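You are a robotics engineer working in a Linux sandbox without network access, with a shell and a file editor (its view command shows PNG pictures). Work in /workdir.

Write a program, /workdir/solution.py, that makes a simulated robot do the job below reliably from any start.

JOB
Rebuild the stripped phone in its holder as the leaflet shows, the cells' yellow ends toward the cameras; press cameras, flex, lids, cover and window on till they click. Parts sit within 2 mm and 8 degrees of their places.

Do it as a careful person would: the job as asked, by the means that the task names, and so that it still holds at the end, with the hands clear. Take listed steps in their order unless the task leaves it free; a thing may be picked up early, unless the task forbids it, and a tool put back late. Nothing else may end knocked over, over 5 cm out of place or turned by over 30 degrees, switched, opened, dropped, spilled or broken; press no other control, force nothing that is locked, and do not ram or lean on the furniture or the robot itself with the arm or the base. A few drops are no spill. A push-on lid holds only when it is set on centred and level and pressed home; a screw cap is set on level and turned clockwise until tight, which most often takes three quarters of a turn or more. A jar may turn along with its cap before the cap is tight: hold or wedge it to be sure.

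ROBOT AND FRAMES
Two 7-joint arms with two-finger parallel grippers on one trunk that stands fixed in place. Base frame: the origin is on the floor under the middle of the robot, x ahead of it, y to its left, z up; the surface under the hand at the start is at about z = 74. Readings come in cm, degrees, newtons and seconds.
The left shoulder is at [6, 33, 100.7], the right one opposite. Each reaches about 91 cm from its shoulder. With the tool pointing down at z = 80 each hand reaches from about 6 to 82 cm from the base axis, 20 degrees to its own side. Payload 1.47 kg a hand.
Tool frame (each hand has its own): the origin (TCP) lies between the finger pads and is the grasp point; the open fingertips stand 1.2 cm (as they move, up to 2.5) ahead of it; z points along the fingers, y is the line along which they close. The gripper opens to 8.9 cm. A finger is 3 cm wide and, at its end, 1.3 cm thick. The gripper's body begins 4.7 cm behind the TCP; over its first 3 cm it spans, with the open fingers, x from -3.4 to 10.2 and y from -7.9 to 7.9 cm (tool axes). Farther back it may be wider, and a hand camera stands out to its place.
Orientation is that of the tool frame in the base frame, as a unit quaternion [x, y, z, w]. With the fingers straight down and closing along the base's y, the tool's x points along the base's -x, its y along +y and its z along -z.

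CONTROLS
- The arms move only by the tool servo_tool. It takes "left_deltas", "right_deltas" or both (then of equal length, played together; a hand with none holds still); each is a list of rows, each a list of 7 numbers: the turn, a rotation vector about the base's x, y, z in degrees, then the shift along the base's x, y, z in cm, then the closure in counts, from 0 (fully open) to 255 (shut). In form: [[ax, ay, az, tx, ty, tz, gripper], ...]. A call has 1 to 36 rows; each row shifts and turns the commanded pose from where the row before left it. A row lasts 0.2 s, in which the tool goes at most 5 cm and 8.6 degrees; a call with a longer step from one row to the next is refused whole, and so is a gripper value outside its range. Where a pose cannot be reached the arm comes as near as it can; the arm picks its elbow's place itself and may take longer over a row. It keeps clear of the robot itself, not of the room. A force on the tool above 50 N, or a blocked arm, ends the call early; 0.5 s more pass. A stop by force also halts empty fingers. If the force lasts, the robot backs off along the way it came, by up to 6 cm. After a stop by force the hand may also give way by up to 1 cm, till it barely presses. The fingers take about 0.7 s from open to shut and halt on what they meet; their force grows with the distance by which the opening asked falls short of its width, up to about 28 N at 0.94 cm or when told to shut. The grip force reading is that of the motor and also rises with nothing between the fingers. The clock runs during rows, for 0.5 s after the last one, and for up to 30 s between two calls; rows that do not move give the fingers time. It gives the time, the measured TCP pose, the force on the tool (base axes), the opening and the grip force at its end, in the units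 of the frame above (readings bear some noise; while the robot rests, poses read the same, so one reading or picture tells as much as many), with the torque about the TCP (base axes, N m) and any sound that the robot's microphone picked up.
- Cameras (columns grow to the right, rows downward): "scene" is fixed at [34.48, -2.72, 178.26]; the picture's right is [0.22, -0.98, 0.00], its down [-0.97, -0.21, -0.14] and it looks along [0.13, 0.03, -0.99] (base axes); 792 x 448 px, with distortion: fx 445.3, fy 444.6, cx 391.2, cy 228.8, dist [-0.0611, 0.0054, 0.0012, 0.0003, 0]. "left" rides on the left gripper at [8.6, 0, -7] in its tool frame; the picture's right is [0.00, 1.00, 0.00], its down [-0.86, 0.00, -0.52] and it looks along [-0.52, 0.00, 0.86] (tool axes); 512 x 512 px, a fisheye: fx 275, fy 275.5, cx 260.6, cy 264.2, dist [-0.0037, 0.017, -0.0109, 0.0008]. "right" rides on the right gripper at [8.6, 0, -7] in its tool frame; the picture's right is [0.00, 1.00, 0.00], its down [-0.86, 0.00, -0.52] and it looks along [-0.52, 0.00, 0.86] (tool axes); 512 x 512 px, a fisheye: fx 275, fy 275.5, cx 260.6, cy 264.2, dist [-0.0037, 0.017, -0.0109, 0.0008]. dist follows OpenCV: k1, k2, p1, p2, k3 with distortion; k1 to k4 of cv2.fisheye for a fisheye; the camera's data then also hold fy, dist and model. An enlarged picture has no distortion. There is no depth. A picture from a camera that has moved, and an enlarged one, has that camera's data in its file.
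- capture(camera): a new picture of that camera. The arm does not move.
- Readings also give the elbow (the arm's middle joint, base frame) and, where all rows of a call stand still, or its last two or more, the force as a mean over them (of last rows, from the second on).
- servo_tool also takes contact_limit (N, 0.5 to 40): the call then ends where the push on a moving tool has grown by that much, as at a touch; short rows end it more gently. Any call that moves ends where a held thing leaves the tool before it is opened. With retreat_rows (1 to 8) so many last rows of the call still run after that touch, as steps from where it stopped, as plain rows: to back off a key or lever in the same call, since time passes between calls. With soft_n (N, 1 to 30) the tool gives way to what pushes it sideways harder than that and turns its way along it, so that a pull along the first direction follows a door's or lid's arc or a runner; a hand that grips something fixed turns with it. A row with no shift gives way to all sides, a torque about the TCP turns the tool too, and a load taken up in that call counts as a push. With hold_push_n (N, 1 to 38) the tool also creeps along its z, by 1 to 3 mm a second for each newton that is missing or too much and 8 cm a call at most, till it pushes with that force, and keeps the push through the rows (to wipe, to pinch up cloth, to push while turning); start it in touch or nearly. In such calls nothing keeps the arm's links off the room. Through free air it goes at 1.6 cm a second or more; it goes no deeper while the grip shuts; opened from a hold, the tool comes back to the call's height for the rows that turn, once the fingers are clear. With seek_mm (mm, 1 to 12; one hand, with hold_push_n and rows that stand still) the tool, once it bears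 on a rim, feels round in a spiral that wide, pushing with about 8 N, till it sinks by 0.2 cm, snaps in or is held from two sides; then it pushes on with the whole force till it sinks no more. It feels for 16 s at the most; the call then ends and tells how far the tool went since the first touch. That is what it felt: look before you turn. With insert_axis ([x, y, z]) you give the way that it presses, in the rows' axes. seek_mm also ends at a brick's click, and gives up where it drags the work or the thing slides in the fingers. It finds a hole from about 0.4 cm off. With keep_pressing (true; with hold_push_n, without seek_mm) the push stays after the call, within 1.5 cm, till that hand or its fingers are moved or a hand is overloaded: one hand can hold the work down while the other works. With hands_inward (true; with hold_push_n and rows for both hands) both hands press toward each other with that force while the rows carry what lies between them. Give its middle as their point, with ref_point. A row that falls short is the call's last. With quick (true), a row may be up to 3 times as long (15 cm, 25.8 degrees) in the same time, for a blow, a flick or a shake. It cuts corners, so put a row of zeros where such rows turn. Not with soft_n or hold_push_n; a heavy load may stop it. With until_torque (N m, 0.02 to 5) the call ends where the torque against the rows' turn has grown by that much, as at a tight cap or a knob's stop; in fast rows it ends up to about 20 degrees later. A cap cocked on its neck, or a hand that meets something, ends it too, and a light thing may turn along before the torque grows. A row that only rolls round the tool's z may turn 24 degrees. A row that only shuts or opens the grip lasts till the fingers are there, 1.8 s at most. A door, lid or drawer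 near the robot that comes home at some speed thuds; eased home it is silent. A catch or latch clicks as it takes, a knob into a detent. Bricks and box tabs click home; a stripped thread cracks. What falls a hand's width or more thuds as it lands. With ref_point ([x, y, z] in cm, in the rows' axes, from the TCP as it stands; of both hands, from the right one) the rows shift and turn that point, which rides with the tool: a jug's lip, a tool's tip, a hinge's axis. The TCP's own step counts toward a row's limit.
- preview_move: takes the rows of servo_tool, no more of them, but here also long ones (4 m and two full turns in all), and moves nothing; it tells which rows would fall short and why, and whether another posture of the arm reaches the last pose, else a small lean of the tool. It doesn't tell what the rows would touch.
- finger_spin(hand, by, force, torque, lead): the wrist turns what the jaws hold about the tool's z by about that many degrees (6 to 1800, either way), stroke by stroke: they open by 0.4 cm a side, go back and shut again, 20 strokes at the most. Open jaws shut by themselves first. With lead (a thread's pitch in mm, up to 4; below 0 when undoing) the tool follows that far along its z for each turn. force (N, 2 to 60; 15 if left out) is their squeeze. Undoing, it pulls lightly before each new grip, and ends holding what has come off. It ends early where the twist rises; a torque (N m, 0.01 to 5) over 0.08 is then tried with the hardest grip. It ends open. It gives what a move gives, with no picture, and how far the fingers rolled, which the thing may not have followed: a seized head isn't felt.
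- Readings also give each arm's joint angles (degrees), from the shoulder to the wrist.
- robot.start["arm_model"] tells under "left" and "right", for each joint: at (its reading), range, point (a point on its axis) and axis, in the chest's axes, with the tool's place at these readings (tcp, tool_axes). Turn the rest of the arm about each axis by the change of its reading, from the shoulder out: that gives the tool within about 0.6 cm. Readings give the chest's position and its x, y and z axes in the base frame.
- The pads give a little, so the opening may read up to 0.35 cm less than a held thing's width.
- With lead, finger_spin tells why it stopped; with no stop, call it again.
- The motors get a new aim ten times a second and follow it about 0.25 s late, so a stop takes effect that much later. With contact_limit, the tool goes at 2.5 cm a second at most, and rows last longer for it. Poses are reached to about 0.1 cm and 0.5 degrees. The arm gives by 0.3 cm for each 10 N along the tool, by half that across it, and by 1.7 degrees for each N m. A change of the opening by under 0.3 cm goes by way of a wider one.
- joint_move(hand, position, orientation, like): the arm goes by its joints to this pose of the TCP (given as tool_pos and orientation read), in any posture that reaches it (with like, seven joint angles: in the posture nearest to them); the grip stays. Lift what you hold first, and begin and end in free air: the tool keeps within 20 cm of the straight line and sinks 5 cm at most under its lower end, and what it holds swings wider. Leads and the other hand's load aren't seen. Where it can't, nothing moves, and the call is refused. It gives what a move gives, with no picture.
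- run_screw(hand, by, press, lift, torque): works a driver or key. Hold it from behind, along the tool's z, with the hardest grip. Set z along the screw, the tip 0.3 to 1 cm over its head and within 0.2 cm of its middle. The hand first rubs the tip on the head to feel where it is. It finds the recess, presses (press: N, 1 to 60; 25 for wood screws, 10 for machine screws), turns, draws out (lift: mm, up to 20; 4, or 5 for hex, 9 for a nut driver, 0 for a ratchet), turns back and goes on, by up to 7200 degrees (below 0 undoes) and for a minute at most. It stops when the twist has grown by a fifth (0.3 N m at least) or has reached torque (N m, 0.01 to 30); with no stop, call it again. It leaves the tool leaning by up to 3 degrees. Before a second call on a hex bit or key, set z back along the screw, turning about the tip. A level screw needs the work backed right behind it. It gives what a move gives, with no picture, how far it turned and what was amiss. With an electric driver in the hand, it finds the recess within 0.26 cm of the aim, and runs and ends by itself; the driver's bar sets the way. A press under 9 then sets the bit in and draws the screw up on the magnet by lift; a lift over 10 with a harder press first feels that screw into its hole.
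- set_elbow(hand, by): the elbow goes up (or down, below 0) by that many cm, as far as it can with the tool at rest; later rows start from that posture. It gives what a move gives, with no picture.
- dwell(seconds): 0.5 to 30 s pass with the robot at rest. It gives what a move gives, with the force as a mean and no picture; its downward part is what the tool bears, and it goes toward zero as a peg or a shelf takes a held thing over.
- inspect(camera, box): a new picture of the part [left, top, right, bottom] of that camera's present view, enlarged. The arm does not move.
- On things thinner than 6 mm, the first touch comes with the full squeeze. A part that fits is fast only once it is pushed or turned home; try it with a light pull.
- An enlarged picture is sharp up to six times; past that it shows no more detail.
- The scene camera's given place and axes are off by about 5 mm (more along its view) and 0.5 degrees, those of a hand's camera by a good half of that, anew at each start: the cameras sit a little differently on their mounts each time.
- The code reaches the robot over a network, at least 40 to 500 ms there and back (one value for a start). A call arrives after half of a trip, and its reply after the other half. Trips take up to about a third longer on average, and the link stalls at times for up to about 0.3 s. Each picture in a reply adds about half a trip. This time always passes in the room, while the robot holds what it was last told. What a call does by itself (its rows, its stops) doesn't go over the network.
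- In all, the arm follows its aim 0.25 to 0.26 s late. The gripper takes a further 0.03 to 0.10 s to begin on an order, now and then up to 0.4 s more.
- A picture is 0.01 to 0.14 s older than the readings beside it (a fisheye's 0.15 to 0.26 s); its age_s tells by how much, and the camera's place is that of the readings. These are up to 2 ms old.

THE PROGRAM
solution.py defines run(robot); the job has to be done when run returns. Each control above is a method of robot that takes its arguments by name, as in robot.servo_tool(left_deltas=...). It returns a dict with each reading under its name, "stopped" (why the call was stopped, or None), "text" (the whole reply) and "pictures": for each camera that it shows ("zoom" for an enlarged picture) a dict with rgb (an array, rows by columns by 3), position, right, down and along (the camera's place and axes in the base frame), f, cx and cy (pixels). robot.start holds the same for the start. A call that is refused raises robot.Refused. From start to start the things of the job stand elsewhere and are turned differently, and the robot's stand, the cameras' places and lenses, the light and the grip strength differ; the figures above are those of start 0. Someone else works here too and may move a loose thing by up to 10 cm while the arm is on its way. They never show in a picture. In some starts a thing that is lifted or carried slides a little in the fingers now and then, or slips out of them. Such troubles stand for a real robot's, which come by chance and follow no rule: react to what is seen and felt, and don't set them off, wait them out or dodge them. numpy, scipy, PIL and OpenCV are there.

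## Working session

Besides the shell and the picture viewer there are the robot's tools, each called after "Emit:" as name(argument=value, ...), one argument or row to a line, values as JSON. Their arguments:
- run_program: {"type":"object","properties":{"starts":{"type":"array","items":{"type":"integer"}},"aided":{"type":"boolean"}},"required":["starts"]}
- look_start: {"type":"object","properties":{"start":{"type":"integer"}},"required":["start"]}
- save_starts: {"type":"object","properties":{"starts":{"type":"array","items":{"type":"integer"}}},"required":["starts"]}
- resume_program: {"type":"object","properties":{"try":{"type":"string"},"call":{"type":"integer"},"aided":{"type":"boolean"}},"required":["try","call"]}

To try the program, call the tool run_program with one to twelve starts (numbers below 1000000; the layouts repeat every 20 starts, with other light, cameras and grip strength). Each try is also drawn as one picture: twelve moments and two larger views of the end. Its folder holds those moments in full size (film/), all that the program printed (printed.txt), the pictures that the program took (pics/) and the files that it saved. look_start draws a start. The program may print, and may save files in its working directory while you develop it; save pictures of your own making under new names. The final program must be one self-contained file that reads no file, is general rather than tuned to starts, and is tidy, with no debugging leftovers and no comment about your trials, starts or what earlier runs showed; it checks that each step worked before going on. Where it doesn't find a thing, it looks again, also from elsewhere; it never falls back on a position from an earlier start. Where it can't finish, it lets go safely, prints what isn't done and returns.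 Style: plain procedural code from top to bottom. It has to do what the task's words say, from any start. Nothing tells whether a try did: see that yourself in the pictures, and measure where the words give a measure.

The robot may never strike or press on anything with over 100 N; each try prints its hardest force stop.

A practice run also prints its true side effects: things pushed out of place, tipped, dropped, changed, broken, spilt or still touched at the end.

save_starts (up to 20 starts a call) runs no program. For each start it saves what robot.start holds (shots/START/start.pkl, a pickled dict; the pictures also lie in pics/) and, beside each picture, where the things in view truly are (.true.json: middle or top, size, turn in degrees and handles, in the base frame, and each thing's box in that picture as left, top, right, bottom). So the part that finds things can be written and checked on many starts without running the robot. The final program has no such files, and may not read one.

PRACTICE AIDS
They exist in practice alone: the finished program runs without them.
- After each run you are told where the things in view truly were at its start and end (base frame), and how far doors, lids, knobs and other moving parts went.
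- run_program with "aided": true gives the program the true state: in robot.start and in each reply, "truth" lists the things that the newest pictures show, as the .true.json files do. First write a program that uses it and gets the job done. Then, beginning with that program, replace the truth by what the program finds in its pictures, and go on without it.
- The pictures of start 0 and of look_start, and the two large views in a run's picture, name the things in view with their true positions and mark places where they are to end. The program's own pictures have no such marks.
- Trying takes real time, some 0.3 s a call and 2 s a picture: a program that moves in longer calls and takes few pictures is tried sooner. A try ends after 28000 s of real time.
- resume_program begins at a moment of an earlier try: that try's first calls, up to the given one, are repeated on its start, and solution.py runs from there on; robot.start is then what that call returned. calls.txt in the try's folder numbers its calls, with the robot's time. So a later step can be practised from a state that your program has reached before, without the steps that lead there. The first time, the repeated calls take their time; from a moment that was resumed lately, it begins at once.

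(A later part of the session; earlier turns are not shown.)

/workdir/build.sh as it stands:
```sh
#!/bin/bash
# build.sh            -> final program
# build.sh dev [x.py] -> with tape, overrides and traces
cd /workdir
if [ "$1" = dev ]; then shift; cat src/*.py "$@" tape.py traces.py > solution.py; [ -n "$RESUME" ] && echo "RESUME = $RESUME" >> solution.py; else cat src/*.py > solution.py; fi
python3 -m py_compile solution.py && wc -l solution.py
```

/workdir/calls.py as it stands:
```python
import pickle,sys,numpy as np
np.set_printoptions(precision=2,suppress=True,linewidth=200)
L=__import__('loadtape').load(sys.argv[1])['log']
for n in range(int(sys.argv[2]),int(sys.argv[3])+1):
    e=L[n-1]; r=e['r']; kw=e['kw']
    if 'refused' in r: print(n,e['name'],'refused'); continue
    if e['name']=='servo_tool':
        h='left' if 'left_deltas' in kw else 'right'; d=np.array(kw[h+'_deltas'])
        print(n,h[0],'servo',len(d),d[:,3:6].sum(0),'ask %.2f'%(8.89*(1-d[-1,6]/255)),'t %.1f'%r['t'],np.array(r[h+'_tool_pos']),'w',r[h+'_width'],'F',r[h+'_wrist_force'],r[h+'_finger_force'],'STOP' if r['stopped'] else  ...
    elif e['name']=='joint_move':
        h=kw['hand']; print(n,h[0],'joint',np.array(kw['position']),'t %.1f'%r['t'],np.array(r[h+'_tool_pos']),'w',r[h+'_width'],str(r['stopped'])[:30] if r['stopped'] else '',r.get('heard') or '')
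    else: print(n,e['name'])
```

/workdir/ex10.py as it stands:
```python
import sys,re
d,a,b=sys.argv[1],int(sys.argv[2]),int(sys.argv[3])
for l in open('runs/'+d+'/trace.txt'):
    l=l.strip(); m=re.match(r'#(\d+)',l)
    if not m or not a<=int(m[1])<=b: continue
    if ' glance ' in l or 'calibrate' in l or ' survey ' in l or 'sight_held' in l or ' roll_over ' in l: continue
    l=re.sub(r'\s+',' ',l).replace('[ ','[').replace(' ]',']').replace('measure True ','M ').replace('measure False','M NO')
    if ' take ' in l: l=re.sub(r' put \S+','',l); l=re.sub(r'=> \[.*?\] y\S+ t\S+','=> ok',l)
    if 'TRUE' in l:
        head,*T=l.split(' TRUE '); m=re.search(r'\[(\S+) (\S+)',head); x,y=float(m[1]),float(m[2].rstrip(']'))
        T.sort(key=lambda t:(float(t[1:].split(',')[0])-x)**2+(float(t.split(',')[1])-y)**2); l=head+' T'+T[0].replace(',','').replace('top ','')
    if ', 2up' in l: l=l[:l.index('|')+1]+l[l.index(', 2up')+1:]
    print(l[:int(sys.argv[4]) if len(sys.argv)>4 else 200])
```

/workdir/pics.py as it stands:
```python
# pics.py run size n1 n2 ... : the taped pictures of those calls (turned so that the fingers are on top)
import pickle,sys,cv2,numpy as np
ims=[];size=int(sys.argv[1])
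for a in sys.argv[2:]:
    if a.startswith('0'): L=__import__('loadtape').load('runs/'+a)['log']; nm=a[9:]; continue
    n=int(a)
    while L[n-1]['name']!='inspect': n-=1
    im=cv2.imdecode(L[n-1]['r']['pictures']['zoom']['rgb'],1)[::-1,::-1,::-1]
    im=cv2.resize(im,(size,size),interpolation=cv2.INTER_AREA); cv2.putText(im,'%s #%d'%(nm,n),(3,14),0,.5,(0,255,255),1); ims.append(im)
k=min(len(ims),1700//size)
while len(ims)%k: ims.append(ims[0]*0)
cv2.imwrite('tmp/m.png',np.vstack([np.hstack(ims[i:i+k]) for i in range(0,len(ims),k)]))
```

```bash
cd /workdir && python3 calls.py runs/032_start63 1084 1104 | cut -c1-210; python3 ex10.py 032_start63 990 1030 190; python3 ex10.py 032_start67 626 690 190; python3 pics.py 420 032_start63 1093 1096 1201 1204
```

```text
1084 inspect
1085 l joint [49.26 -4.69 81.6 ] t 2015.5 [49.23 -4.76 81.63] w 8.86  
1086 l servo 1 [0. 0. 0.] ask 0.00 t 2016.9 [49.19 -4.63 81.6 ] w 0.02 F [0.1, -0.2, -0.4] 20.2  
1087 l servo 7 [ 0.    0.   -1.65] ask 0.00 t 2019.0 [49.2  -4.59 79.88] w 0.02 F [-0.6, -1.1, 0.5] 20.3  
1088 l servo 19 [0.78 3.41 0.  ] ask 0.00 t 2023.4 [49.82 -1.19 79.96] w 0.02 F [-0.4, 0.0, 0.4] 20.2  
1089 l servo 1 [-0.11 -0.49  0.  ] ask 0.00 t 2024.2 [49.9  -1.83 79.99] w 0.02 F [-0.1, -0.4, 0.8] 20.2  
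1090 l servo 1 [0.   0.   1.65] ask 0.00 t 2025.0 [49.93 -1.84 81.63] w 0.02 F [-0.8, -0.4, 0.1] 20.3  
1091 l joint [39.85 -4.98 94.  ] t 2026.5 [39.81 -5.01 94.15] w 0.02  
1092 inspect
1093 l joint [57.07 -1.38 81.6 ] t 2028.4 [57.05 -1.32 81.6 ] w 0.02  
1094 l servo 2 [0. 0. 0.] ask 8.89 t 2030.0 [57.04 -1.29 81.65] w 8.9 F [-0.1, 0.2, 0.0] 0.1  
1095 inspect
1096 l joint [49.77 -1.38 81.6 ] t 2032.6 [49.76 -1.34 81.63] w 8.9  
1097 inspect
1098 l joint [50.2   1.55 81.6 ] t 2056.9 [50.25  1.51 81.75] w 8.9  
1099 l servo 1 [0. 0. 0.] ask 0.00 t 2058.4 [50.28  1.56 81.73] w 0.0 F [0.1, -0.4, -1.3] 22.9  
1100 l servo 5 [ 0.    0.   -2.13] ask 0.00 t 2060.0 [50.12  1.55 79.49] w 0.0 F [0.5, 0.0, -1.2] 22.7  
1101 l servo 19 [ 0.   0.  -1.8] ask 0.00 t 2063.4 [50.24  1.49 78.44] w 0.0 F [-0.3, 0.5, 0.1] 22.7 STOP 
1102 l servo 36 [0.55 2.49 0.  ] ask 0.00 t 2071.2 [50.77  3.96 77.67] w 0.0 F [-0.5, -0.5, 1.5] 22.8  
1103 l servo 10 [0.  0.  0.5] ask 0.00 t 2074.0 [50.55  3.76 78.04] w 0.0 F [-0.2, -0.3, -0.2] 22.9  
1104 l servo 1 [0.   0.   2.66] ask 0.00 t 2074.9 [50.83  3.98 80.69] w 0.0 F [0.9, 0.3, -0.7] 22.6  
#990 DROP cover [1.75 1.46]
#992 look_for cover [50.16 -3.54 81.6]: cover 0.22 [50.3 0.7] z-0.1 T[50.7 0.4 76.0] 78.00 y4 t33
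#997 changed_patches [(12741, [1.6, 3.6], [12.4, 3.2])]
#1002 M cover [50.66 0.18 75.48] y4.1 t32.3 raised | 2up 0.68 z1.5 t32, 2down 0.46 z1.5 t32 T[50.7 0.4 76.0] 78.00 y4 t33
#1009 take cover left take 180 off -7.30 w 5.9 room 2.29/0.00 depth 2.21 gap 0.00 lean 0 slant 32 => None w 4.55
#1014 changed_patches [(11074, [1.6, 3.7], [12.4, 2.8])]
#1019 M cover [50.68 0.65 75.54] y7.8 t31.9 raised | 2up 0.76 z1.5 t32, 2down 0.52 z1.6 t32 T[50.7 0.8 76.0] 78.00 y8 t33
#1026 take cover left take 180 off -7.30 w 5.9 room 2.35/0.00 depth 2.17 gap 0.00 lean 0 slant 32 => None w 4.54
#626 DROP flex [2.62 -3.44]
#628 look_for flex [41.11 -13.47 81.63]: flex upside down 0.70 [41.3 -16.9] z0.1 T[41.3 -16.9 74.6] 75.30 y-23 t174
#630 changed_patches [(121, [-0.0, -4.7], [0.9, 0.4])]
#636 M flex upside down [41.31 -16.99 74.24] y156.4 t7.1 raised | 2up 0.75 z-0.3 t6, 2down 0.79 z0.2 t7, 2side 0.31 z-0.2 t41 T[41.3 -16.9 74.6] 75.30 y-23 t174
#644 press [5.99 -8.33] 3 drag [1.71 -1.83 0.] clicks 0
#644 slide_clear flex upside down 0.49 [42.2 -17.9]
#646 changed_patches [(184, [0.5, -4.6], [0.8, 0.6])]
#652 M flex on its side [41.48 -16.62 75.63] y61.1 t28.6 raised | 2up 0.31 z1.7 t41, 2down 0.33 z1.3 t3, 2side 0.66 z1.6 t29 T[41.9 -16.9 74.7] 75.40 y61 t90
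#657 take flex on its side right take 90 off 0.00 w 0.1 room 1.43/0.00 depth 0.60 gap 0.00 lean 0 slant 28 => None w 0.90
#661 changed_patches [(148, [0.5, -4.7], [0.8, 0.5])]
#667 M NO flex [38.97 -14.69 75.08] y0.0 t0.0 raised | 2up 0.28 z0.2 t28, 2down 0.25 z0.3 t33, 2side 0.42 z0.5 t32 T[41.9 -16.9 74.7] 75.40 y61 t90
#675 M NO flex on its side [42. -17.31 73.95] y60.8 t0.5 raised | 2up 0.05 z0.5 t11, 2down 0.08 z0.2 t1, 2side 0.50 z0.3 t6 T[41.9 -16.9 74.7] 75.40 y61 t90
#685 M NO flex [43.39 -18.44 74.03] y0.0 t0.0 raised | 2up 0.36 z0.8 t35, 2down 0.20 z-0.1 t29, 2side 0.21 z0.8 t22 T[41.9 -16.9 74.7] 75.40 y61 t90
```

View /workdir/tmp/m.png

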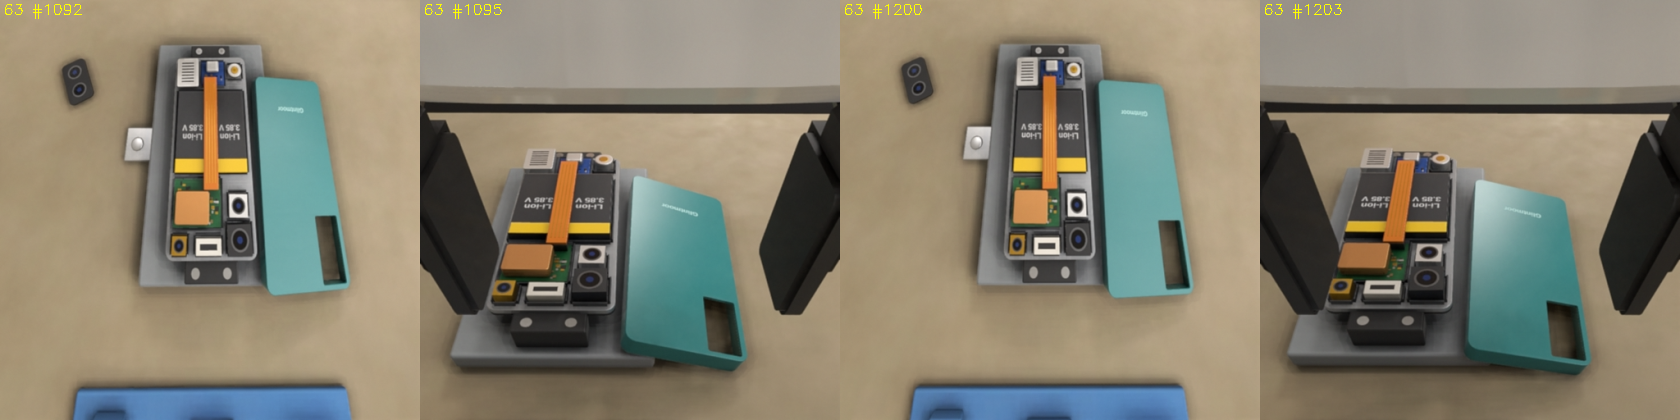

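```bash
cd /workdir && ./build.sh dev && df -h /workdir | tail -1 && du -sh runs tmp
```

```text
2132 solution.py
/dev/vda        252G  5.5G   76G   7% /
3.4G	runs
646M	tmp
```

Emit:
run_program(
  starts=[200,201,202,203,204,205,206,207,208,209],
)

```text
start 200: the program ran to its end; ended at 901 s after 636 calls; force stops 0; side effects: none; picture: runs/033_start200/film.png
truly, at the start (base frame, cm): battery cell middle [50.4, -20.3, 74.3], turned 76.0 degrees; battery cell middle [48.6, 17.2, 74.3], turned -134.0 degrees; earpiece middle [73.3, -13.8, 74.3], turned -9.0 degrees; main board middle [66.1, 20.4, 74.3], turned 138.0 degrees; usb board middle [54.8, 19.4, 74.3], turned 140.0 degrees; loudspeaker middle [40.8, 0.5, 74.3], turned 135.0 degrees; vibration motor middle [43.1, -14.0, 74.3], turned 133.0 degrees; wide camera middle [57.1, -13.8, 74.4], turned -172.0 degrees; zoom camera middle [43.9, 24.8, 74.4], turned 138.0 degrees; flex bridge middle [63.3, -12.5, 74.3], turned 46.0 degrees; copper shield lid middle [41.0, 1.7, 74.6], turned -139.0 degrees; speaker lid middle [49.4, 9.0, 74.2], turned 138.0 degrees; teal back cover middle [64.5, -28.8, 74.5], turned 87.0 degrees; camera window middle [72.6, -19.9, 74.2], turned 155.0 degrees; end guide middle [41.8, 42.5, 75.1], turned -87.0 degrees; end guide middle [48.0, 42.6, 75.1], turned -94.0 degrees
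truly, at the end (base frame, cm): battery cell middle [52.6, 1.4, 76.9], turned -90.0 degrees; battery cell middle [52.6, -1.4, 76.9], turned -90.0 degrees; earpiece middle [59.1, -0.1, 76.9], turned -90.0 degrees; main board middle [56.9, -1.0, 76.9], turned -90.0 degrees; usb board middle [48.4, 0.2, 76.9], turned -90.0 degrees; loudspeaker middle [48.4, -1.8, 76.9], turned 90.0 degrees; vibration motor middle [48.3, 2.0, 76.9], turned 168.0 degrees; wide camera middle [58.7, 1.8, 77.0], turned 91.0 degrees; zoom camera middle [57.0, 1.8, 77.0], turned 178.0 degrees; flex bridge middle [52.5, 0.0, 77.1], turned 90.0 degrees; copper shield lid middle [57.1, -1.3, 77.1], turned -90.0 degrees; speaker lid middle [48.4, -1.8, 77.1], turned -90.0 degrees; teal back cover middle [53.5, 0.0, 77.1], turned -90.0 degrees; camera window middle [57.9, 1.9, 77.6], turned 90.0 degrees; laminating mould middle [48.0, 62.5, 76.6], turned -90.0 degrees; end guide middle [41.8, 42.5, 75.1], turned -87.0 degrees
cpu 99 calls 636 t 901

start 201: the program ran to its end; ended at 943 s after 630 calls; force stops 0; side effects: none; picture: runs/033_start201/film.png
truly, at the start (base frame, cm): battery cell middle [45.7, 0.6, 74.3], turned -35.0 degrees; battery cell middle [49.7, 8.9, 74.3], turned -89.0 degrees; earpiece middle [38.4, 15.0, 74.3], turned 98.0 degrees; main board middle [61.0, -7.9, 74.3], turned -18.0 degrees; usb board middle [35.9, -34.4, 74.3], turned -162.0 degrees; loudspeaker middle [53.3, -29.3, 74.3], turned -102.0 degrees; vibration motor middle [43.8, 12.9, 74.3], turned 42.0 degrees; front camera middle [24.4, -14.3, 74.3], turned 79.0 degrees; wide camera middle [22.6, 4.8, 74.4], turned -138.0 degrees; zoom camera middle [56.5, 0.5, 74.4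], turned 8.0 degrees; flex bridge middle [30.3, -0.5, 74.3], turned -64.0 degrees; copper shield lid middle [45.9, -18.3, 74.2], turned -41.0 degrees; speaker lid middle [41.9, -22.8, 74.2], turned 89.0 degrees; teal back cover middle [41.7, -43.7, 74.5], turned -108.0 degrees; camera window middle [49.6, -42.5, 74.8], turned -50.0 degrees; end guide middle [39.2, 32.5, 75.1], turned -88.0 degrees
truly, at the end (base frame, cm): battery cell middle [37.6, -11.4, 76.9], turned -90.0 degrees; battery cell middle [37.5, -8.6, 76.9], turned -90.0 degrees; earpiece middle [44.1, -10.2, 76.9], turned 90.0 degrees; main board middle [42.0, -10.9, 76.9], turned -90.0 degrees; usb board middle [33.5, -9.9, 76.9], turned -90.0 degrees; loudspeaker middle [33.5, -11.8, 76.9], turned -91.0 degrees; front camera middle [44.1, -12.0, 76.9], turned 90.0 degrees; wide camera middle [43.8, -8.2, 77.0], turned 0.0 degrees; zoom camera middle [42.1, -8.2, 77.0], turned -92.0 degrees; flex bridge middle [37.5, -10.0, 77.1], turned -90.0 degrees; copper shield lid middle [42.2, -11.2, 77.1], turned 90.0 degrees; speaker lid middle [33.5, -11.8, 77.1], turned 89.0 degrees; teal back cover middle [38.5, -10.0, 77.1], turned -90.0 degrees; camera window middle [42.9, -8.2, 77.6], turned 90.0 degrees; laminating mould middle [33.0, 52.5, 76.6], turned -90.0 degrees; bare display middle [51.3, 60.5, 75.2], turned -88.0 degrees
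cpu 87 calls 630 t 943

start 202: the program ran to its end; ended at 1095 s after 707 calls; force stops 0; side effects: none; picture: runs/033_start202/film.png
truly, at the start (base frame, cm): battery cell middle [32.6, -5.9, 74.3], turned 158.0 degrees; battery cell middle [54.2, 9.7, 74.3], turned 156.0 degrees; earpiece middle [42.7, -19.9, 74.3], turned -108.0 degrees; main board middle [36.5, 8.0, 74.3], turned 42.0 degrees; usb board middle [49.4, -19.2, 74.3], turned -86.0 degrees; loudspeaker middle [39.1, -19.8, 74.3], turned 69.0 degrees; vibration motor middle [54.7, -5.8, 74.3], turned 47.0 degrees; front camera middle [58.3, -23.0, 74.3], turned -33.0 degrees; wide camera middle [36.9, 3.2, 74.4], turned 42.0 degrees; zoom camera middle [61.4, 12.6, 74.4], turned 102.0 degrees; flex bridge middle [33.8, -34.6, 74.3], turned -29.0 degrees; speaker lid middle [58.9, -16.9, 75.3], turned 64.0 degrees; teal back cover middle [47.1, -33.1, 74.8], turned 80.0 degrees; end guide middle [44.2, 32.5, 75.1], turned -88.0 degrees; end guide middle [38.0, 32.6, 75.1], turned -94.0 degrees; parts rest middle [60.5, -10.8, 74.5], turned -96.0 degrees
truly, at the end (base frame, cm): battery cell middle [42.6, -8.6, 76.9], turned -90.0 degrees; battery cell middle [42.6, -11.4, 76.9], turned -90.0 degrees; earpiece middle [49.1, -10.2, 76.9], turned -90.0 degrees; main board middle [47.0, -10.9, 76.9], turned -90.0 degrees; usb board middle [38.4, -9.8, 76.9], turned -90.0 degrees; loudspeaker middle [38.5, -11.8, 76.9], turned 90.0 degrees; wide camera middle [48.8, -8.2, 77.0], turned -90.0 degrees; zoom camera middle [47.1, -8.2, 77.0], turned 0.0 degrees; flex bridge middle [42.5, -10.0, 77.1], turned -90.0 degrees; speaker lid middle [38.5, -11.8, 77.1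], turned 90.0 degrees; teal back cover middle [43.5, -10.0, 77.1], turned -90.0 degrees; camera window middle [47.9, -8.1, 77.6], turned -90.0 degrees; laminating mould middle [38.0, 52.5, 76.6], turned -90.0 degrees; bare display middle [56.3, 60.5, 75.2], turned -88.0 degrees; cover glass middle [56.3, 51.5, 75.2], turned -92.0 degrees; end guide middle [31.8, 32.5, 75.1], turned -87.0 degrees
cpu 113 calls 707 t 1095

start 203: the program ran to its end; ended at 915 s after 648 calls; force stops 0; side effects: none; picture: runs/033_start203/film.png
truly, at the start (base frame, cm): battery cell middle [39.6, 10.3, 74.3], turned -26.0 degrees; battery cell middle [70.2, 19.6, 74.3], turned 175.0 degrees; earpiece middle [58.0, 9.8, 74.3], turned 116.0 degrees; main board middle [35.1, -1.2, 74.3], turned -137.0 degrees; usb board middle [33.9, -29.3, 74.3], turned 150.0 degrees; loudspeaker middle [54.6, 11.6, 74.3], turned 162.0 degrees; vibration motor middle [37.0, -12.5, 74.3], turned 6.0 degrees; front camera middle [69.4, 2.2, 74.3], turned -97.0 degrees; wide camera middle [69.4, 8.7, 74.4], turned 9.0 degrees; zoom camera middle [43.2, 3.8, 74.4], turned 137.0 degrees; flex bridge middle [69.7, -14.8, 74.3], turned 21.0 degrees; copper shield lid middle [61.8, 11.9, 74.2], turned 13.0 degrees; speaker lid middle [73.8, 9.1, 74.2], turned 91.0 degrees; teal back cover middle [55.0, -27.9, 74.5], turned -107.0 degrees; camera window middle [43.6, -17.1, 74.2], turned 117.0 degrees; end guide middle [43.0, 37.6, 75.1], turned -94.0 degrees
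truly, at the end (base frame, cm): battery cell middle [47.6, -3.6, 76.9], turned -90.0 degrees; battery cell middle [47.6, -6.4, 76.9], turned -90.0 degrees; earpiece middle [54.1, -5.2, 76.9], turned 91.0 degrees; main board middle [52.0, -5.9, 76.9], turned -90.0 degrees; usb board middle [43.5, -4.9, 76.9], turned -90.0 degrees; loudspeaker middle [43.5, -6.8, 76.9], turned -90.0 degrees; vibration motor middle [43.3, -3.0, 76.9], turned 27.0 degrees; wide camera middle [53.8, -3.2, 77.0], turned -90.0 degrees; zoom camera middle [52.1, -3.2, 77.0], turned 89.0 degrees; flex bridge middle [47.5, -5.0, 77.1], turned -90.0 degrees; copper shield lid middle [52.2, -6.2, 77.1], turned 90.0 degrees; speaker lid middle [43.5, -6.8, 77.1], turned 89.0 degrees; teal back cover middle [48.5, -5.0, 77.1], turned -90.0 degrees; camera window middle [52.9, -3.1, 77.6], turned 90.0 degrees; laminating mould middle [43.0, 57.5, 76.6], turned -90.0 degrees; end guide middle [36.8, 37.5, 75.1], turned -87.0 degrees
cpu 89 calls 648 t 914

start 204: the program ran to its end; ended at 918 s after 652 calls; force stops 0; side effects: none; picture: runs/033_start204/film.png
truly, at the start (base frame, cm): battery cell middle [38.7, 11.7, 74.3], turned -6.0 degrees; battery cell middle [46.5, 11.7, 74.3], turned 147.0 degrees; earpiece middle [39.6, -13.8, 74.3], turned -166.0 degrees; main board middle [46.5, -17.7, 74.3], turned -167.0 degrees; usb board middle [25.1, -13.9, 74.3], turned 101.0 degrees; loudspeaker middle [24.7, -2.4, 74.3], turned 93.0 degrees; vibration motor middle [32.6, -20.4, 74.3], turned 69.0 degrees; front camera middle [33.9, 6.5, 74.3], turned -25.0 degrees; wide camera middle [25.3, 7.4, 74.4], turned -5.0 degrees; zoom camera middle [54.1, 17.7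, 74.4], turned 175.0 degrees; flex bridge middle [58.1, -16.8, 74.3], turned 84.0 degrees; copper shield lid middle [35.2, 17.3, 74.2], turned -10.0 degrees; speaker lid middle [51.9, -21.0, 74.2], turned -81.0 degrees; teal back cover middle [32.2, -32.3, 74.5], turned 120.0 degrees; camera window middle [34.3, -16.0, 74.2], turned 25.0 degrees; parts rest middle [53.5, -5.0, 74.5], turned -90.0 degrees
truly, at the end (base frame, cm): battery cell middle [37.6, -6.4, 76.9], turned -90.0 degrees; battery cell middle [37.6, -3.6, 76.9], turned -90.0 degrees; earpiece middle [44.1, -5.2, 76.9], turned -90.0 degrees; main board middle [42.0, -5.9, 76.9], turned -90.0 degrees; usb board middle [33.5, -4.8, 76.9], turned -90.0 degrees; loudspeaker middle [33.5, -6.8, 76.9], turned 90.0 degrees; vibration motor middle [33.3, -3.0, 76.9], turned 33.0 degrees; front camera middle [44.0, -7.1, 76.9], turned 0.0 degrees; wide camera middle [43.7, -3.2, 77.0], turned 90.0 degrees; zoom camera middle [42.0, -3.2, 77.0], turned 90.0 degrees; flex bridge middle [37.5, -5.0, 77.1], turned -90.0 degrees; copper shield lid middle [42.2, -6.2, 77.1], turned 90.0 degrees; speaker lid middle [33.5, -6.8, 77.1], turned -90.0 degrees; teal back cover middle [38.5, -5.0, 77.1], turned -90.0 degrees; camera window middle [43.0, -3.2, 77.6], turned 90.0 degrees; laminating mould middle [33.0, 57.5, 76.6], turned -90.0 degrees
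cpu 87 calls 652 t 918

start 205: the program ran to its end; ended at 868 s after 554 calls; force stops 0; side effects: none; picture: runs/033_start205/film.png
truly, at the start (base frame, cm): battery cell middle [32.1, 29.3, 74.3], turned 58.0 degrees; battery cell middle [55.6, 12.2, 74.3], turned -67.0 degrees; earpiece middle [25.8, -10.9, 74.3], turned 9.0 degrees; main board middle [42.0, 20.2, 74.3], turned -164.0 degrees; usb board middle [30.7, 8.9, 74.3], turned -53.0 degrees; loudspeaker middle [44.0, 9.8, 74.3], turned -143.0 degrees; vibration motor middle [28.1, 21.2, 74.3], turned -93.0 degrees; front camera middle [61.1, 7.5, 74.3], turned -6.0 degrees; wide camera middle [60.5, -5.9, 74.4], turned -7.0 degrees; zoom camera middle [32.0, 16.7, 74.4], turned -144.0 degrees; flex bridge middle [45.3, -15.8, 74.3], turned -114.0 degrees; copper shield lid middle [55.4, -11.2, 74.2], turned -16.0 degrees; speaker lid middle [42.3, 26.5, 74.2], turned 9.0 degrees; teal back cover middle [33.6, -18.9, 74.5], turned 5.0 degrees; camera window middle [62.9, 0.2, 74.2], turned 63.0 degrees; parts rest middle [53.5, 0.0, 74.5], turned -90.0 degrees
truly, at the end (base frame, cm): battery cell middle [37.5, 1.4, 76.9], turned -90.0 degrees; battery cell middle [37.6, -1.4, 76.9], turned -90.0 degrees; earpiece middle [44.1, -0.2, 76.9], turned 91.0 degrees; main board middle [41.9, -1.0, 76.9], turned -90.0 degrees; usb board middle [33.5, 0.1, 76.9], turned -90.0 degrees; loudspeaker middle [33.4, -1.8, 76.9], turned 90.0 degrees; vibration motor middle [33.3, 2.0, 76.9], turned -149.0 degrees; wide camera middle [43.7, 1.8, 77.0], turned 90.0 degrees; zoom camera middle [42.0, 1.8, 77.0], turned 0.0 degrees; flex bridge middle [37.5, 0.0, 77.1], turned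 -90.0 degrees; copper shield lid middle [42.1, -1.3, 77.1], turned -91.0 degrees; speaker lid middle [33.4, -1.8, 77.1], turned 90.0 degrees; teal back cover middle [38.5, 0.0, 77.1], turned -90.0 degrees; camera window middle [43.0, 1.8, 77.6], turned 90.0 degrees; laminating mould middle [33.0, 62.5, 76.6], turned -90.0 degrees; end guide middle [33.0, 42.6, 75.1], turned -94.0 degrees
cpu 78 calls 554 t 868

start 206: the program ran to its end; ended at 1109 s after 720 calls; force stops 0; side effects: none; picture: runs/033_start206/film.png
truly, at the start (base frame, cm): battery cell middle [41.3, 19.5, 74.3], turned 40.0 degrees; battery cell middle [52.9, 4.9, 74.3], turned 4.0 degrees; earpiece middle [47.9, 7.8, 74.3], turned -76.0 degrees; main board middle [48.9, 13.4, 74.3], turned 176.0 degrees; usb board middle [41.9, -22.5, 74.3], turned 170.0 degrees; loudspeaker middle [51.9, -24.1, 74.3], turned -114.0 degrees; vibration motor middle [64.5, -14.9, 74.3], turned -37.0 degrees; front camera middle [46.5, 3.1, 74.3], turned -178.0 degrees; wide camera middle [36.9, -0.1, 74.4], turned -124.0 degrees; zoom camera middle [51.2, 17.0, 74.4], turned 177.0 degrees; flex bridge middle [58.9, -26.9, 74.3], turned 114.0 degrees; copper shield lid middle [50.7, 25.6, 74.2], turned -58.0 degrees; speaker lid middle [52.1, -7.6, 74.8], turned 178.0 degrees; teal back cover middle [38.6, -35.3, 74.5], turned -39.0 degrees; camera window middle [62.7, 7.4, 74.2], turned -59.0 degrees; parts rest middle [58.5, -10.0, 74.5], turned -90.0 degrees
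truly, at the end (base frame, cm): battery cell middle [42.6, -11.4, 76.9], turned -90.0 degrees; battery cell middle [42.6, -8.6, 76.9], turned -90.0 degrees; earpiece middle [49.1, -10.2, 76.9], turned -90.0 degrees; main board middle [47.0, -11.0, 76.9], turned -90.0 degrees; usb board middle [38.4, -9.8, 76.9], turned -90.0 degrees; loudspeaker middle [38.5, -11.8, 76.9], turned -90.0 degrees; front camera middle [49.1, -12.1, 76.9], turned 90.0 degrees; wide camera middle [48.7, -8.2, 77.0], turned 0.0 degrees; zoom camera middle [47.0, -8.2, 77.0], turned 89.0 degrees; flex bridge middle [42.5, -10.0, 77.1], turned -90.0 degrees; copper shield lid middle [47.2, -11.3, 77.1], turned -91.0 degrees; speaker lid middle [38.5, -11.8, 77.1], turned -90.0 degrees; teal back cover middle [43.5, -10.0, 77.1], turned -90.0 degrees; camera window middle [48.0, -8.2, 77.6], turned -89.0 degrees; laminating mould middle [38.0, 52.5, 76.6], turned -90.0 degrees; bare display middle [56.3, 60.5, 75.2], turned -88.0 degrees
cpu 121 calls 720 t 1109

start 207: the program ran to its end; ended at 1105 s after 697 calls; force stops 0; side effects: none; picture: runs/033_start207/film.png
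truly, at the start (base frame, cm): battery cell middle [31.5, -31.3, 74.3], turned -97.0 degrees; battery cell middle [47.8, 10.5, 74.3], turned 113.0 degrees; earpiece middle [28.3, 6.6, 74.3], turned 167.0 degrees; main board middle [32.1, 20.9, 74.3], turned 14.0 degrees; usb board middle [46.1, -20.1, 74.3], turned -136.0 degrees; loudspeaker middle [37.1, -25.2, 74.3], turned -57.0 degrees; vibration motor middle [27.5, -38.7, 74.3], turned 32.0 degrees; front camera middle [31.6, 13.5, 74.3], turned 98.0 degrees; wide camera middle [59.1, 3.0, 74.4], turned 103.0 degrees; zoom camera middle [51.7, 4.3, 74.4], turned -133.0 degrees; flex bridge middle [58.5, -23.4, 74.3], turned -155.0 degrees; copper shield lid middle [51.0, -21.3, 74.2], turned 18.0 degrees; speaker lid middle [59.5, 14.6, 74.2], turned 139.0 degrees; teal back cover middle [44.8, -37.4, 74.5], turned -134.0 degrees; camera window middle [31.7, -6.2, 75.4], turned 134.0 degrees; thumb nut middle [53.0, 27.7, 74.8], turned 90.0 degrees
truly, at the end (base frame, cm): battery cell middle [37.6, -8.6, 76.9], turned -90.0 degrees; battery cell middle [37.6, -11.4, 76.9], turned -90.0 degrees; earpiece middle [44.1, -10.2, 76.9], turned -90.0 degrees; main board middle [42.0, -10.9, 76.9], turned -90.0 degrees; usb board middle [33.5, -9.8, 76.9], turned -90.0 degrees; loudspeaker middle [33.4, -11.9, 76.9], turned -90.0 degrees; vibration motor middle [33.3, -8.0, 76.9], turned 47.0 degrees; front camera middle [44.1, -12.1, 76.9], turned -180.0 degrees; wide camera middle [43.7, -8.2, 77.0], turned 180.0 degrees; zoom camera middle [42.1, -8.2, 77.0], turned -179.0 degrees; flex bridge middle [37.5, -10.0, 77.1], turned 90.0 degrees; copper shield lid middle [42.2, -11.2, 77.1], turned 90.0 degrees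; speaker lid middle [33.4, -11.9, 77.1], turned -90.0 degrees; teal back cover middle [38.5, -10.0, 77.1], turned -90.0 degrees; camera window middle [43.0, -8.2, 77.6], turned 90.0 degrees; laminating mould middle [33.0, 52.5, 76.6], turned -90.0 degrees
cpu 108 calls 697 t 1104

start 208: the program ran to its end; ended at 944 s after 636 calls; force stops 0; side effects: none; picture: runs/033_start208/film.png
truly, at the start (base frame, cm): battery cell middle [26.3, 3.1, 74.3], turned 31.0 degrees; battery cell middle [45.6, 18.9, 74.3], turned 95.0 degrees; earpiece middle [56.9, 7.6, 74.3], turned -21.0 degrees; main board middle [43.2, 10.9, 74.3], turned 50.0 degrees; usb board middle [28.3, 17.7, 74.3], turned 99.0 degrees; loudspeaker middle [61.5, -0.2, 74.3], turned -93.0 degrees; vibration motor middle [28.0, -13.8, 74.3], turned -98.0 degrees; front camera middle [26.3, 25.3, 74.3], turned 8.0 degrees; wide camera middle [35.3, 4.8, 74.4], turned -17.0 degrees; zoom camera middle [40.3, 3.9, 74.4], turned 83.0 degrees; flex bridge middle [28.5, -30.7, 74.3], turned 123.0 degrees; copper shield lid middle [25.7, -4.1, 74.2], turned -13.0 degrees; speaker lid middle [57.2, -19.7, 74.2], turned -80.0 degrees; teal back cover middle [41.1, -24.9, 74.5], turned -50.0 degrees; camera window middle [34.4, 16.1, 74.2], turned 169.0 degrees; parts rest middle [53.5, -5.0, 74.5], turned -90.0 degrees
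truly, at the end (base frame, cm): battery cell middle [37.6, -6.3, 76.9], turned -90.0 degrees; battery cell middle [37.6, -3.6, 76.9], turned -90.0 degrees; main board middle [42.0, -5.9, 76.9], turned -90.0 degrees; usb board middle [33.5, -4.9, 76.9], turned -90.0 degrees; loudspeaker middle [33.5, -6.8, 76.9], turned 90.0 degrees; vibration motor middle [33.3, -3.0, 76.9], turned -154.0 degrees; front camera middle [44.1, -7.0, 76.9], turned 0.0 degrees; wide camera middle [43.8, -3.2, 77.0], turned 90.0 degrees; zoom camera middle [42.1, -3.2, 77.0], turned 0.0 degrees; flex bridge middle [37.5, -5.0, 77.1], turned 90.0 degrees; copper shield lid middle [42.2, -6.2, 77.1], turned 90.0 degrees; speaker lid middle [33.5, -6.8, 77.1], turned -90.0 degrees; teal back cover middle [38.5, -5.0, 77.1], turned -90.0 degrees; camera window middle [43.0, -3.2, 77.6], turned -90.0 degrees; laminating mould middle [33.0, 57.5, 76.6], turned -90.0 degrees; cover glass middle [51.3, 56.5, 75.2], turned -92.0 degrees
cpu 99 calls 636 t 944

start 209: the program ran to its end; ended at 936 s after 672 calls; force stops 0; side effects: none; picture: runs/033_start209/film.png
truly, at the start (base frame, cm): battery cell middle [59.1, 10.1, 74.3], turned 53.0 degrees; battery cell middle [37.6, -17.7, 74.3], turned 8.0 degrees; earpiece middle [35.6, -24.2, 74.3], turned 115.0 degrees; main board middle [53.5, 2.0, 74.3], turned 8.0 degrees; usb board middle [40.5, -24.0, 74.3], turned 67.0 degrees; loudspeaker middle [42.2, -2.2, 74.3], turned 141.0 degrees; vibration motor middle [35.1, -7.5, 74.3], turned -153.0 degrees; front camera middle [67.4, -3.8, 74.3], turned 143.0 degrees; wide camera middle [45.0, 10.1, 74.4], turned -11.0 degrees; zoom camera middle [42.0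, 4.8, 74.4], turned 128.0 degrees; flex bridge middle [42.2, -31.4, 74.3], turned -87.0 degrees; copper shield lid middle [42.0, -41.4, 74.7], turned 118.0 degrees; speaker lid middle [56.8, -11.8, 75.1], turned 103.0 degrees; teal back cover middle [49.1, -40.3, 74.5], turned -107.0 degrees; camera window middle [54.3, -26.2, 74.2], turned -164.0 degrees; end guide middle [43.0, 27.6, 75.1], turned -94.0 degrees
truly, at the end (base frame, cm): battery cell middle [47.5, -13.6, 76.9], turned -90.0 degrees; battery cell middle [47.6, -16.4, 76.9], turned -90.0 degrees; earpiece middle [54.1, -15.2, 76.9], turned -90.0 degrees; main board middle [52.0, -15.9, 76.9], turned -90.0 degrees; usb board middle [43.4, -14.9, 76.9], turned -90.0 degrees; loudspeaker middle [43.5, -16.8, 76.9], turned 89.0 degrees; vibration motor middle [43.3, -13.0, 76.9], turned 169.0 degrees; wide camera middle [53.8, -13.2, 77.0], turned 90.0 degrees; zoom camera middle [52.1, -13.2, 77.0], turned 91.0 degrees; flex bridge middle [47.5, -15.0, 77.1], turned -90.0 degrees; copper shield lid middle [52.2, -16.2, 77.1], turned 90.0 degrees; speaker lid middle [43.5, -16.8, 77.1], turned 90.0 degrees; teal back cover middle [48.5, -15.0, 77.1], turned -90.0 degrees; camera window middle [52.9, -13.1, 77.6], turned -90.0 degrees; laminating mould middle [43.0, 47.5, 76.6], turned -90.0 degrees; parts rest middle [63.5, -15.0, 74.5], turned -90.0 degrees
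cpu 99 calls 672 t 936
```

```bash
cd /workdir && cp -r src tmp/src_033 && python3 summ.py 033 | cut -c1-220; cat runs/033_start200/printed.txt | head; grep -c "SETTLED.*True" runs/033_*/trace.txt; grep -h "SETTLED.*False" runs/033_*/trace.txt
```

```text
033_start200 ok 15 cpu 99 calls 636 t 901 |  #78 takefail copper; #462 drag [-1.19; #549 drag [
033_start201 ok 15 cpu 87 calls 630 t 943 |  #94 aside window; #170 takefail front
033_start202 ok 15 cpu 113 calls 707 t 1095 |  #118 aside speaker; #147 aside cover; #176 aside cell; #700 drag [4.36
033_start203 ok 15 cpu 89 calls 648 t 914 |  #302 slip; #303 takefail wide; #494 aside speaker
033_start204 ok 15 cpu 87 calls 652 t 918 |  
033_start205 ok 15 cpu 78 calls 554 t 868 |  #547 drag [4.51
033_start206 ok 15 cpu 121 calls 720 t 1109 |  #83 aside speaker; #123 takefail cell; #178 slip; #182 search front; #207 aside front; #500 aside flex; #673 slip; #675 search window
033_start207 ok 15 cpu 108 calls 697 t 1104 |  #92 aside window; #174 slip; #177 search front; #286 slip; #292 search main; #436 drag [-5.42
033_start208 ok 15 cpu 99 calls 636 t 944 |  #107 drag [-0.99; #258 slip; #260 search main; #400 drag [-5.26; #562 drag [
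033_start209 ok 15 cpu 99 calls 672 t 936 |  #90 aside speaker; #110 aside copper
cpu 99 calls 636 t 901
runs/033_start200/trace.txt:15
runs/033_start201/trace.txt:15
runs/033_start202/trace.txt:15
runs/033_start203/trace.txt:15
runs/033_start204/trace.txt:15
runs/033_start205/trace.txt:15
runs/033_start206/trace.txt:15
runs/033_start207/trace.txt:15
runs/033_start208/trace.txt:15
runs/033_start209/trace.txt:15
```

View /workdir/runs/033_start202/film.png

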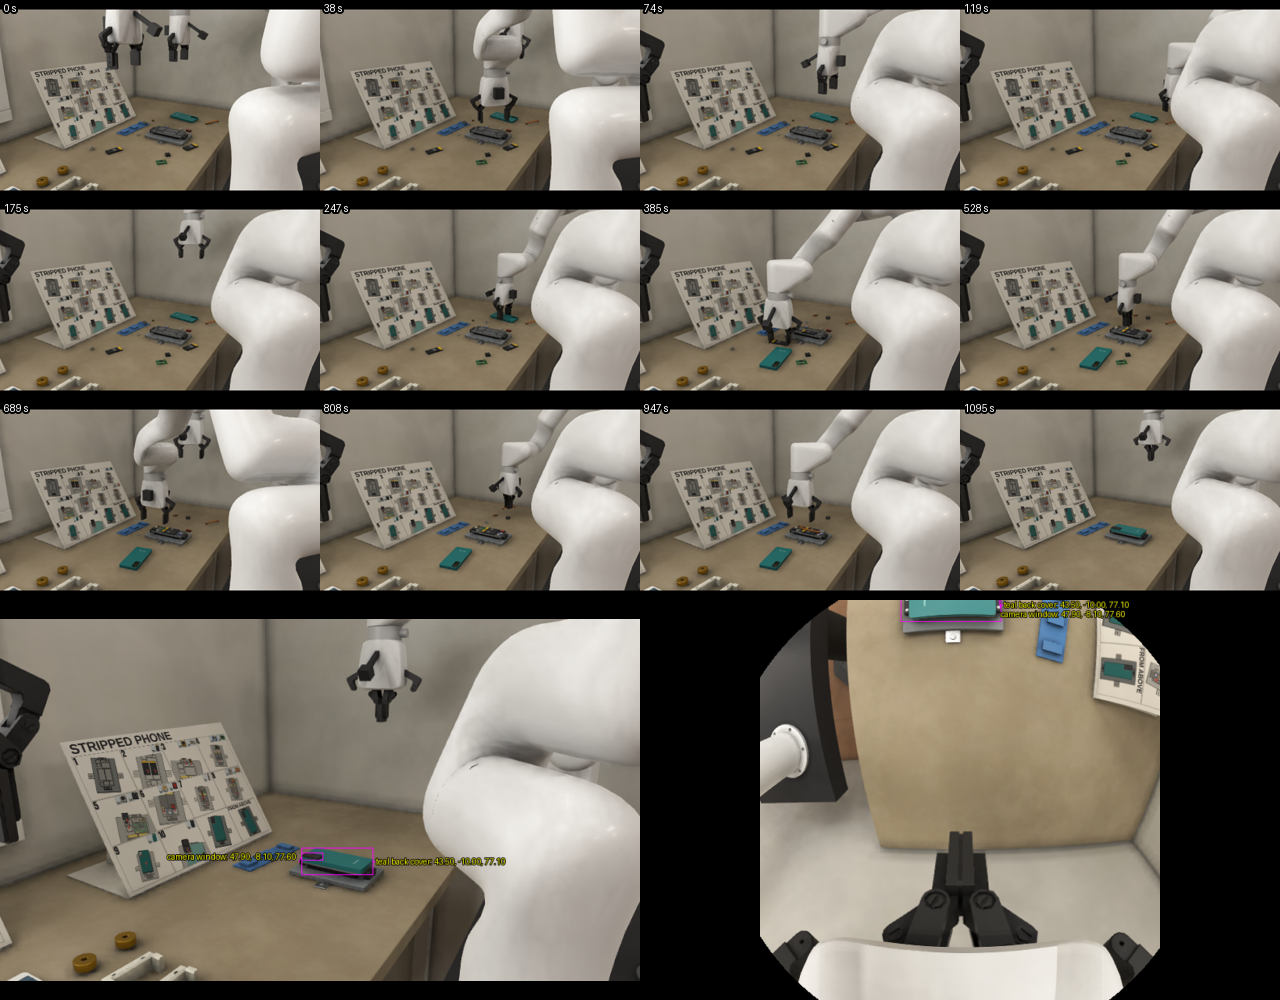

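```bash
cd /workdir && cat rp.py | head -40; cat t49.py; sed -n '/^def fallen/,/^MODELS/p' src/c_geometry.py; python3 pics.py 420 032_start67 673 675 755 757
```

```text
# replay a run with hooks:  exec(open('rp.py').read()); rp(dir, own=True, hooks=...)
import sys,os
def rp(d,own=True,upto=None,setup=None):
    G={}
    exec(compile(open(d+'/solution.py' if own else '/workdir/solution.py').read(),'solution.py','exec'),G)
    G['VIEWS']=[]
    f=G['picture_of']
    def pic(job,hand,box):
        v=f(job,hand,box); G['JOB']=job; G['VIEWS'].append((len(G['_T'].log),dict(v,rgb=v['rgb'].clip(0,255).astype('u1'),aim=hand['aim'].copy(),name=hand['name'],filled=list(job['filled'])))); return v
    G['picture_of']=pic
    if setup: setup(G)
    G['main'](None,d,upto)
    G['V']={n:v for n,v in G['VIEWS']}
    return G
# collect stray cases from runs: before/now pictures, views, truth
import sys,pickle,copy,numpy as np,cv2
exec(open('rp.py').read())
for d in sys.argv[1:]:
    C=[]
    def setup(G):
        hp=G['holder_picture']
        def h(job,hand,pose):
            r=hp(job,hand,pose); G['LASTPIC']=r; return r
        G['holder_picture']=h
        cp=G['changed_patches']
        po=G['picture_of']
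        def p(*a):
            G['LASTVIEW']=po(*a); return G['LASTVIEW']
        G['picture_of']=p
        def c(job):
            r=cp(job); T=G['_T']
            C.append(dict(n=len(T.log),before=job['noted'][2].astype('f2'),now=G['LASTPIC'].astype('f2'),holder=job['holder'],filled=list(job['filled']),lost=set(job['lost']),truth=T.last.get('truth'),views=None,over=dict(G['LASTVIEW'],rgb=G['LASTVIEW']['rgb'].clip(0,255).astype('u1')),loose=copy.deepcopy([{k:v for k,v in t.items() if k!='patch'} for t in job['loose']])))
            return r
        G['changed_patches']=c
        la=G['lying_anyhow']
        def l(job,views,name,middle,guess,patch):
            if patch is not None and C[-1]['views'] is None:
                C[-1].update(views=[dict(v,rgb=v['rgb'].clip(0,255).astype('u1')) for v in views],part=G['PART_OF'][name],middle=middle,truth=G['_T'].last.get('truth'))
            return la(job,views,name,middle,guess,patch)
        G['lying_anyhow']=l
    G={}
    exec(compile(open('runs/'+d+'/solution.py').read(),'solution.py','exec'),G); setup(G); G['main'](None,'runs/'+d,None)
    print(d,len(C),G['_OUT'][-2:][0][:100]); pickle.dump(C,open('tmp/stray_%s.pkl'%d,'wb'))
def fallen_shapes(part):
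    """The shapes of a part as it may lie after a fall, by their names."""
    shapes = {part + " upside down": turned_shape(SHAPES[part], turn((180, 0, 0))) + UNDERSIDES.get(part, [])}
    for yaw, face in ((0, "end"), (90, "side"))[period_of(part) <= 90:]:
        shapes[f"{part} on its {face}"] = turned_shape(SHAPES[part], turn((0, -90, 0)) @ turn(UP * yaw))
    return {name: blocks for name, blocks in shapes.items() if blocks[0][6] < 2.5}


FALLEN = {part: fallen_shapes(part) for part, _ in SEATS.values()}
SHAPES.update(shape for shapes in FALLEN.values() for shape in shapes.items())
PART_OF = {name: part for part, shapes in FALLEN.items() for name in (part, *shapes)}
MODELS = {name: model_of(blocks, SHAPES[PART_OF.get(name, name)][0]) for name, blocks in SHAPES.items()}
```

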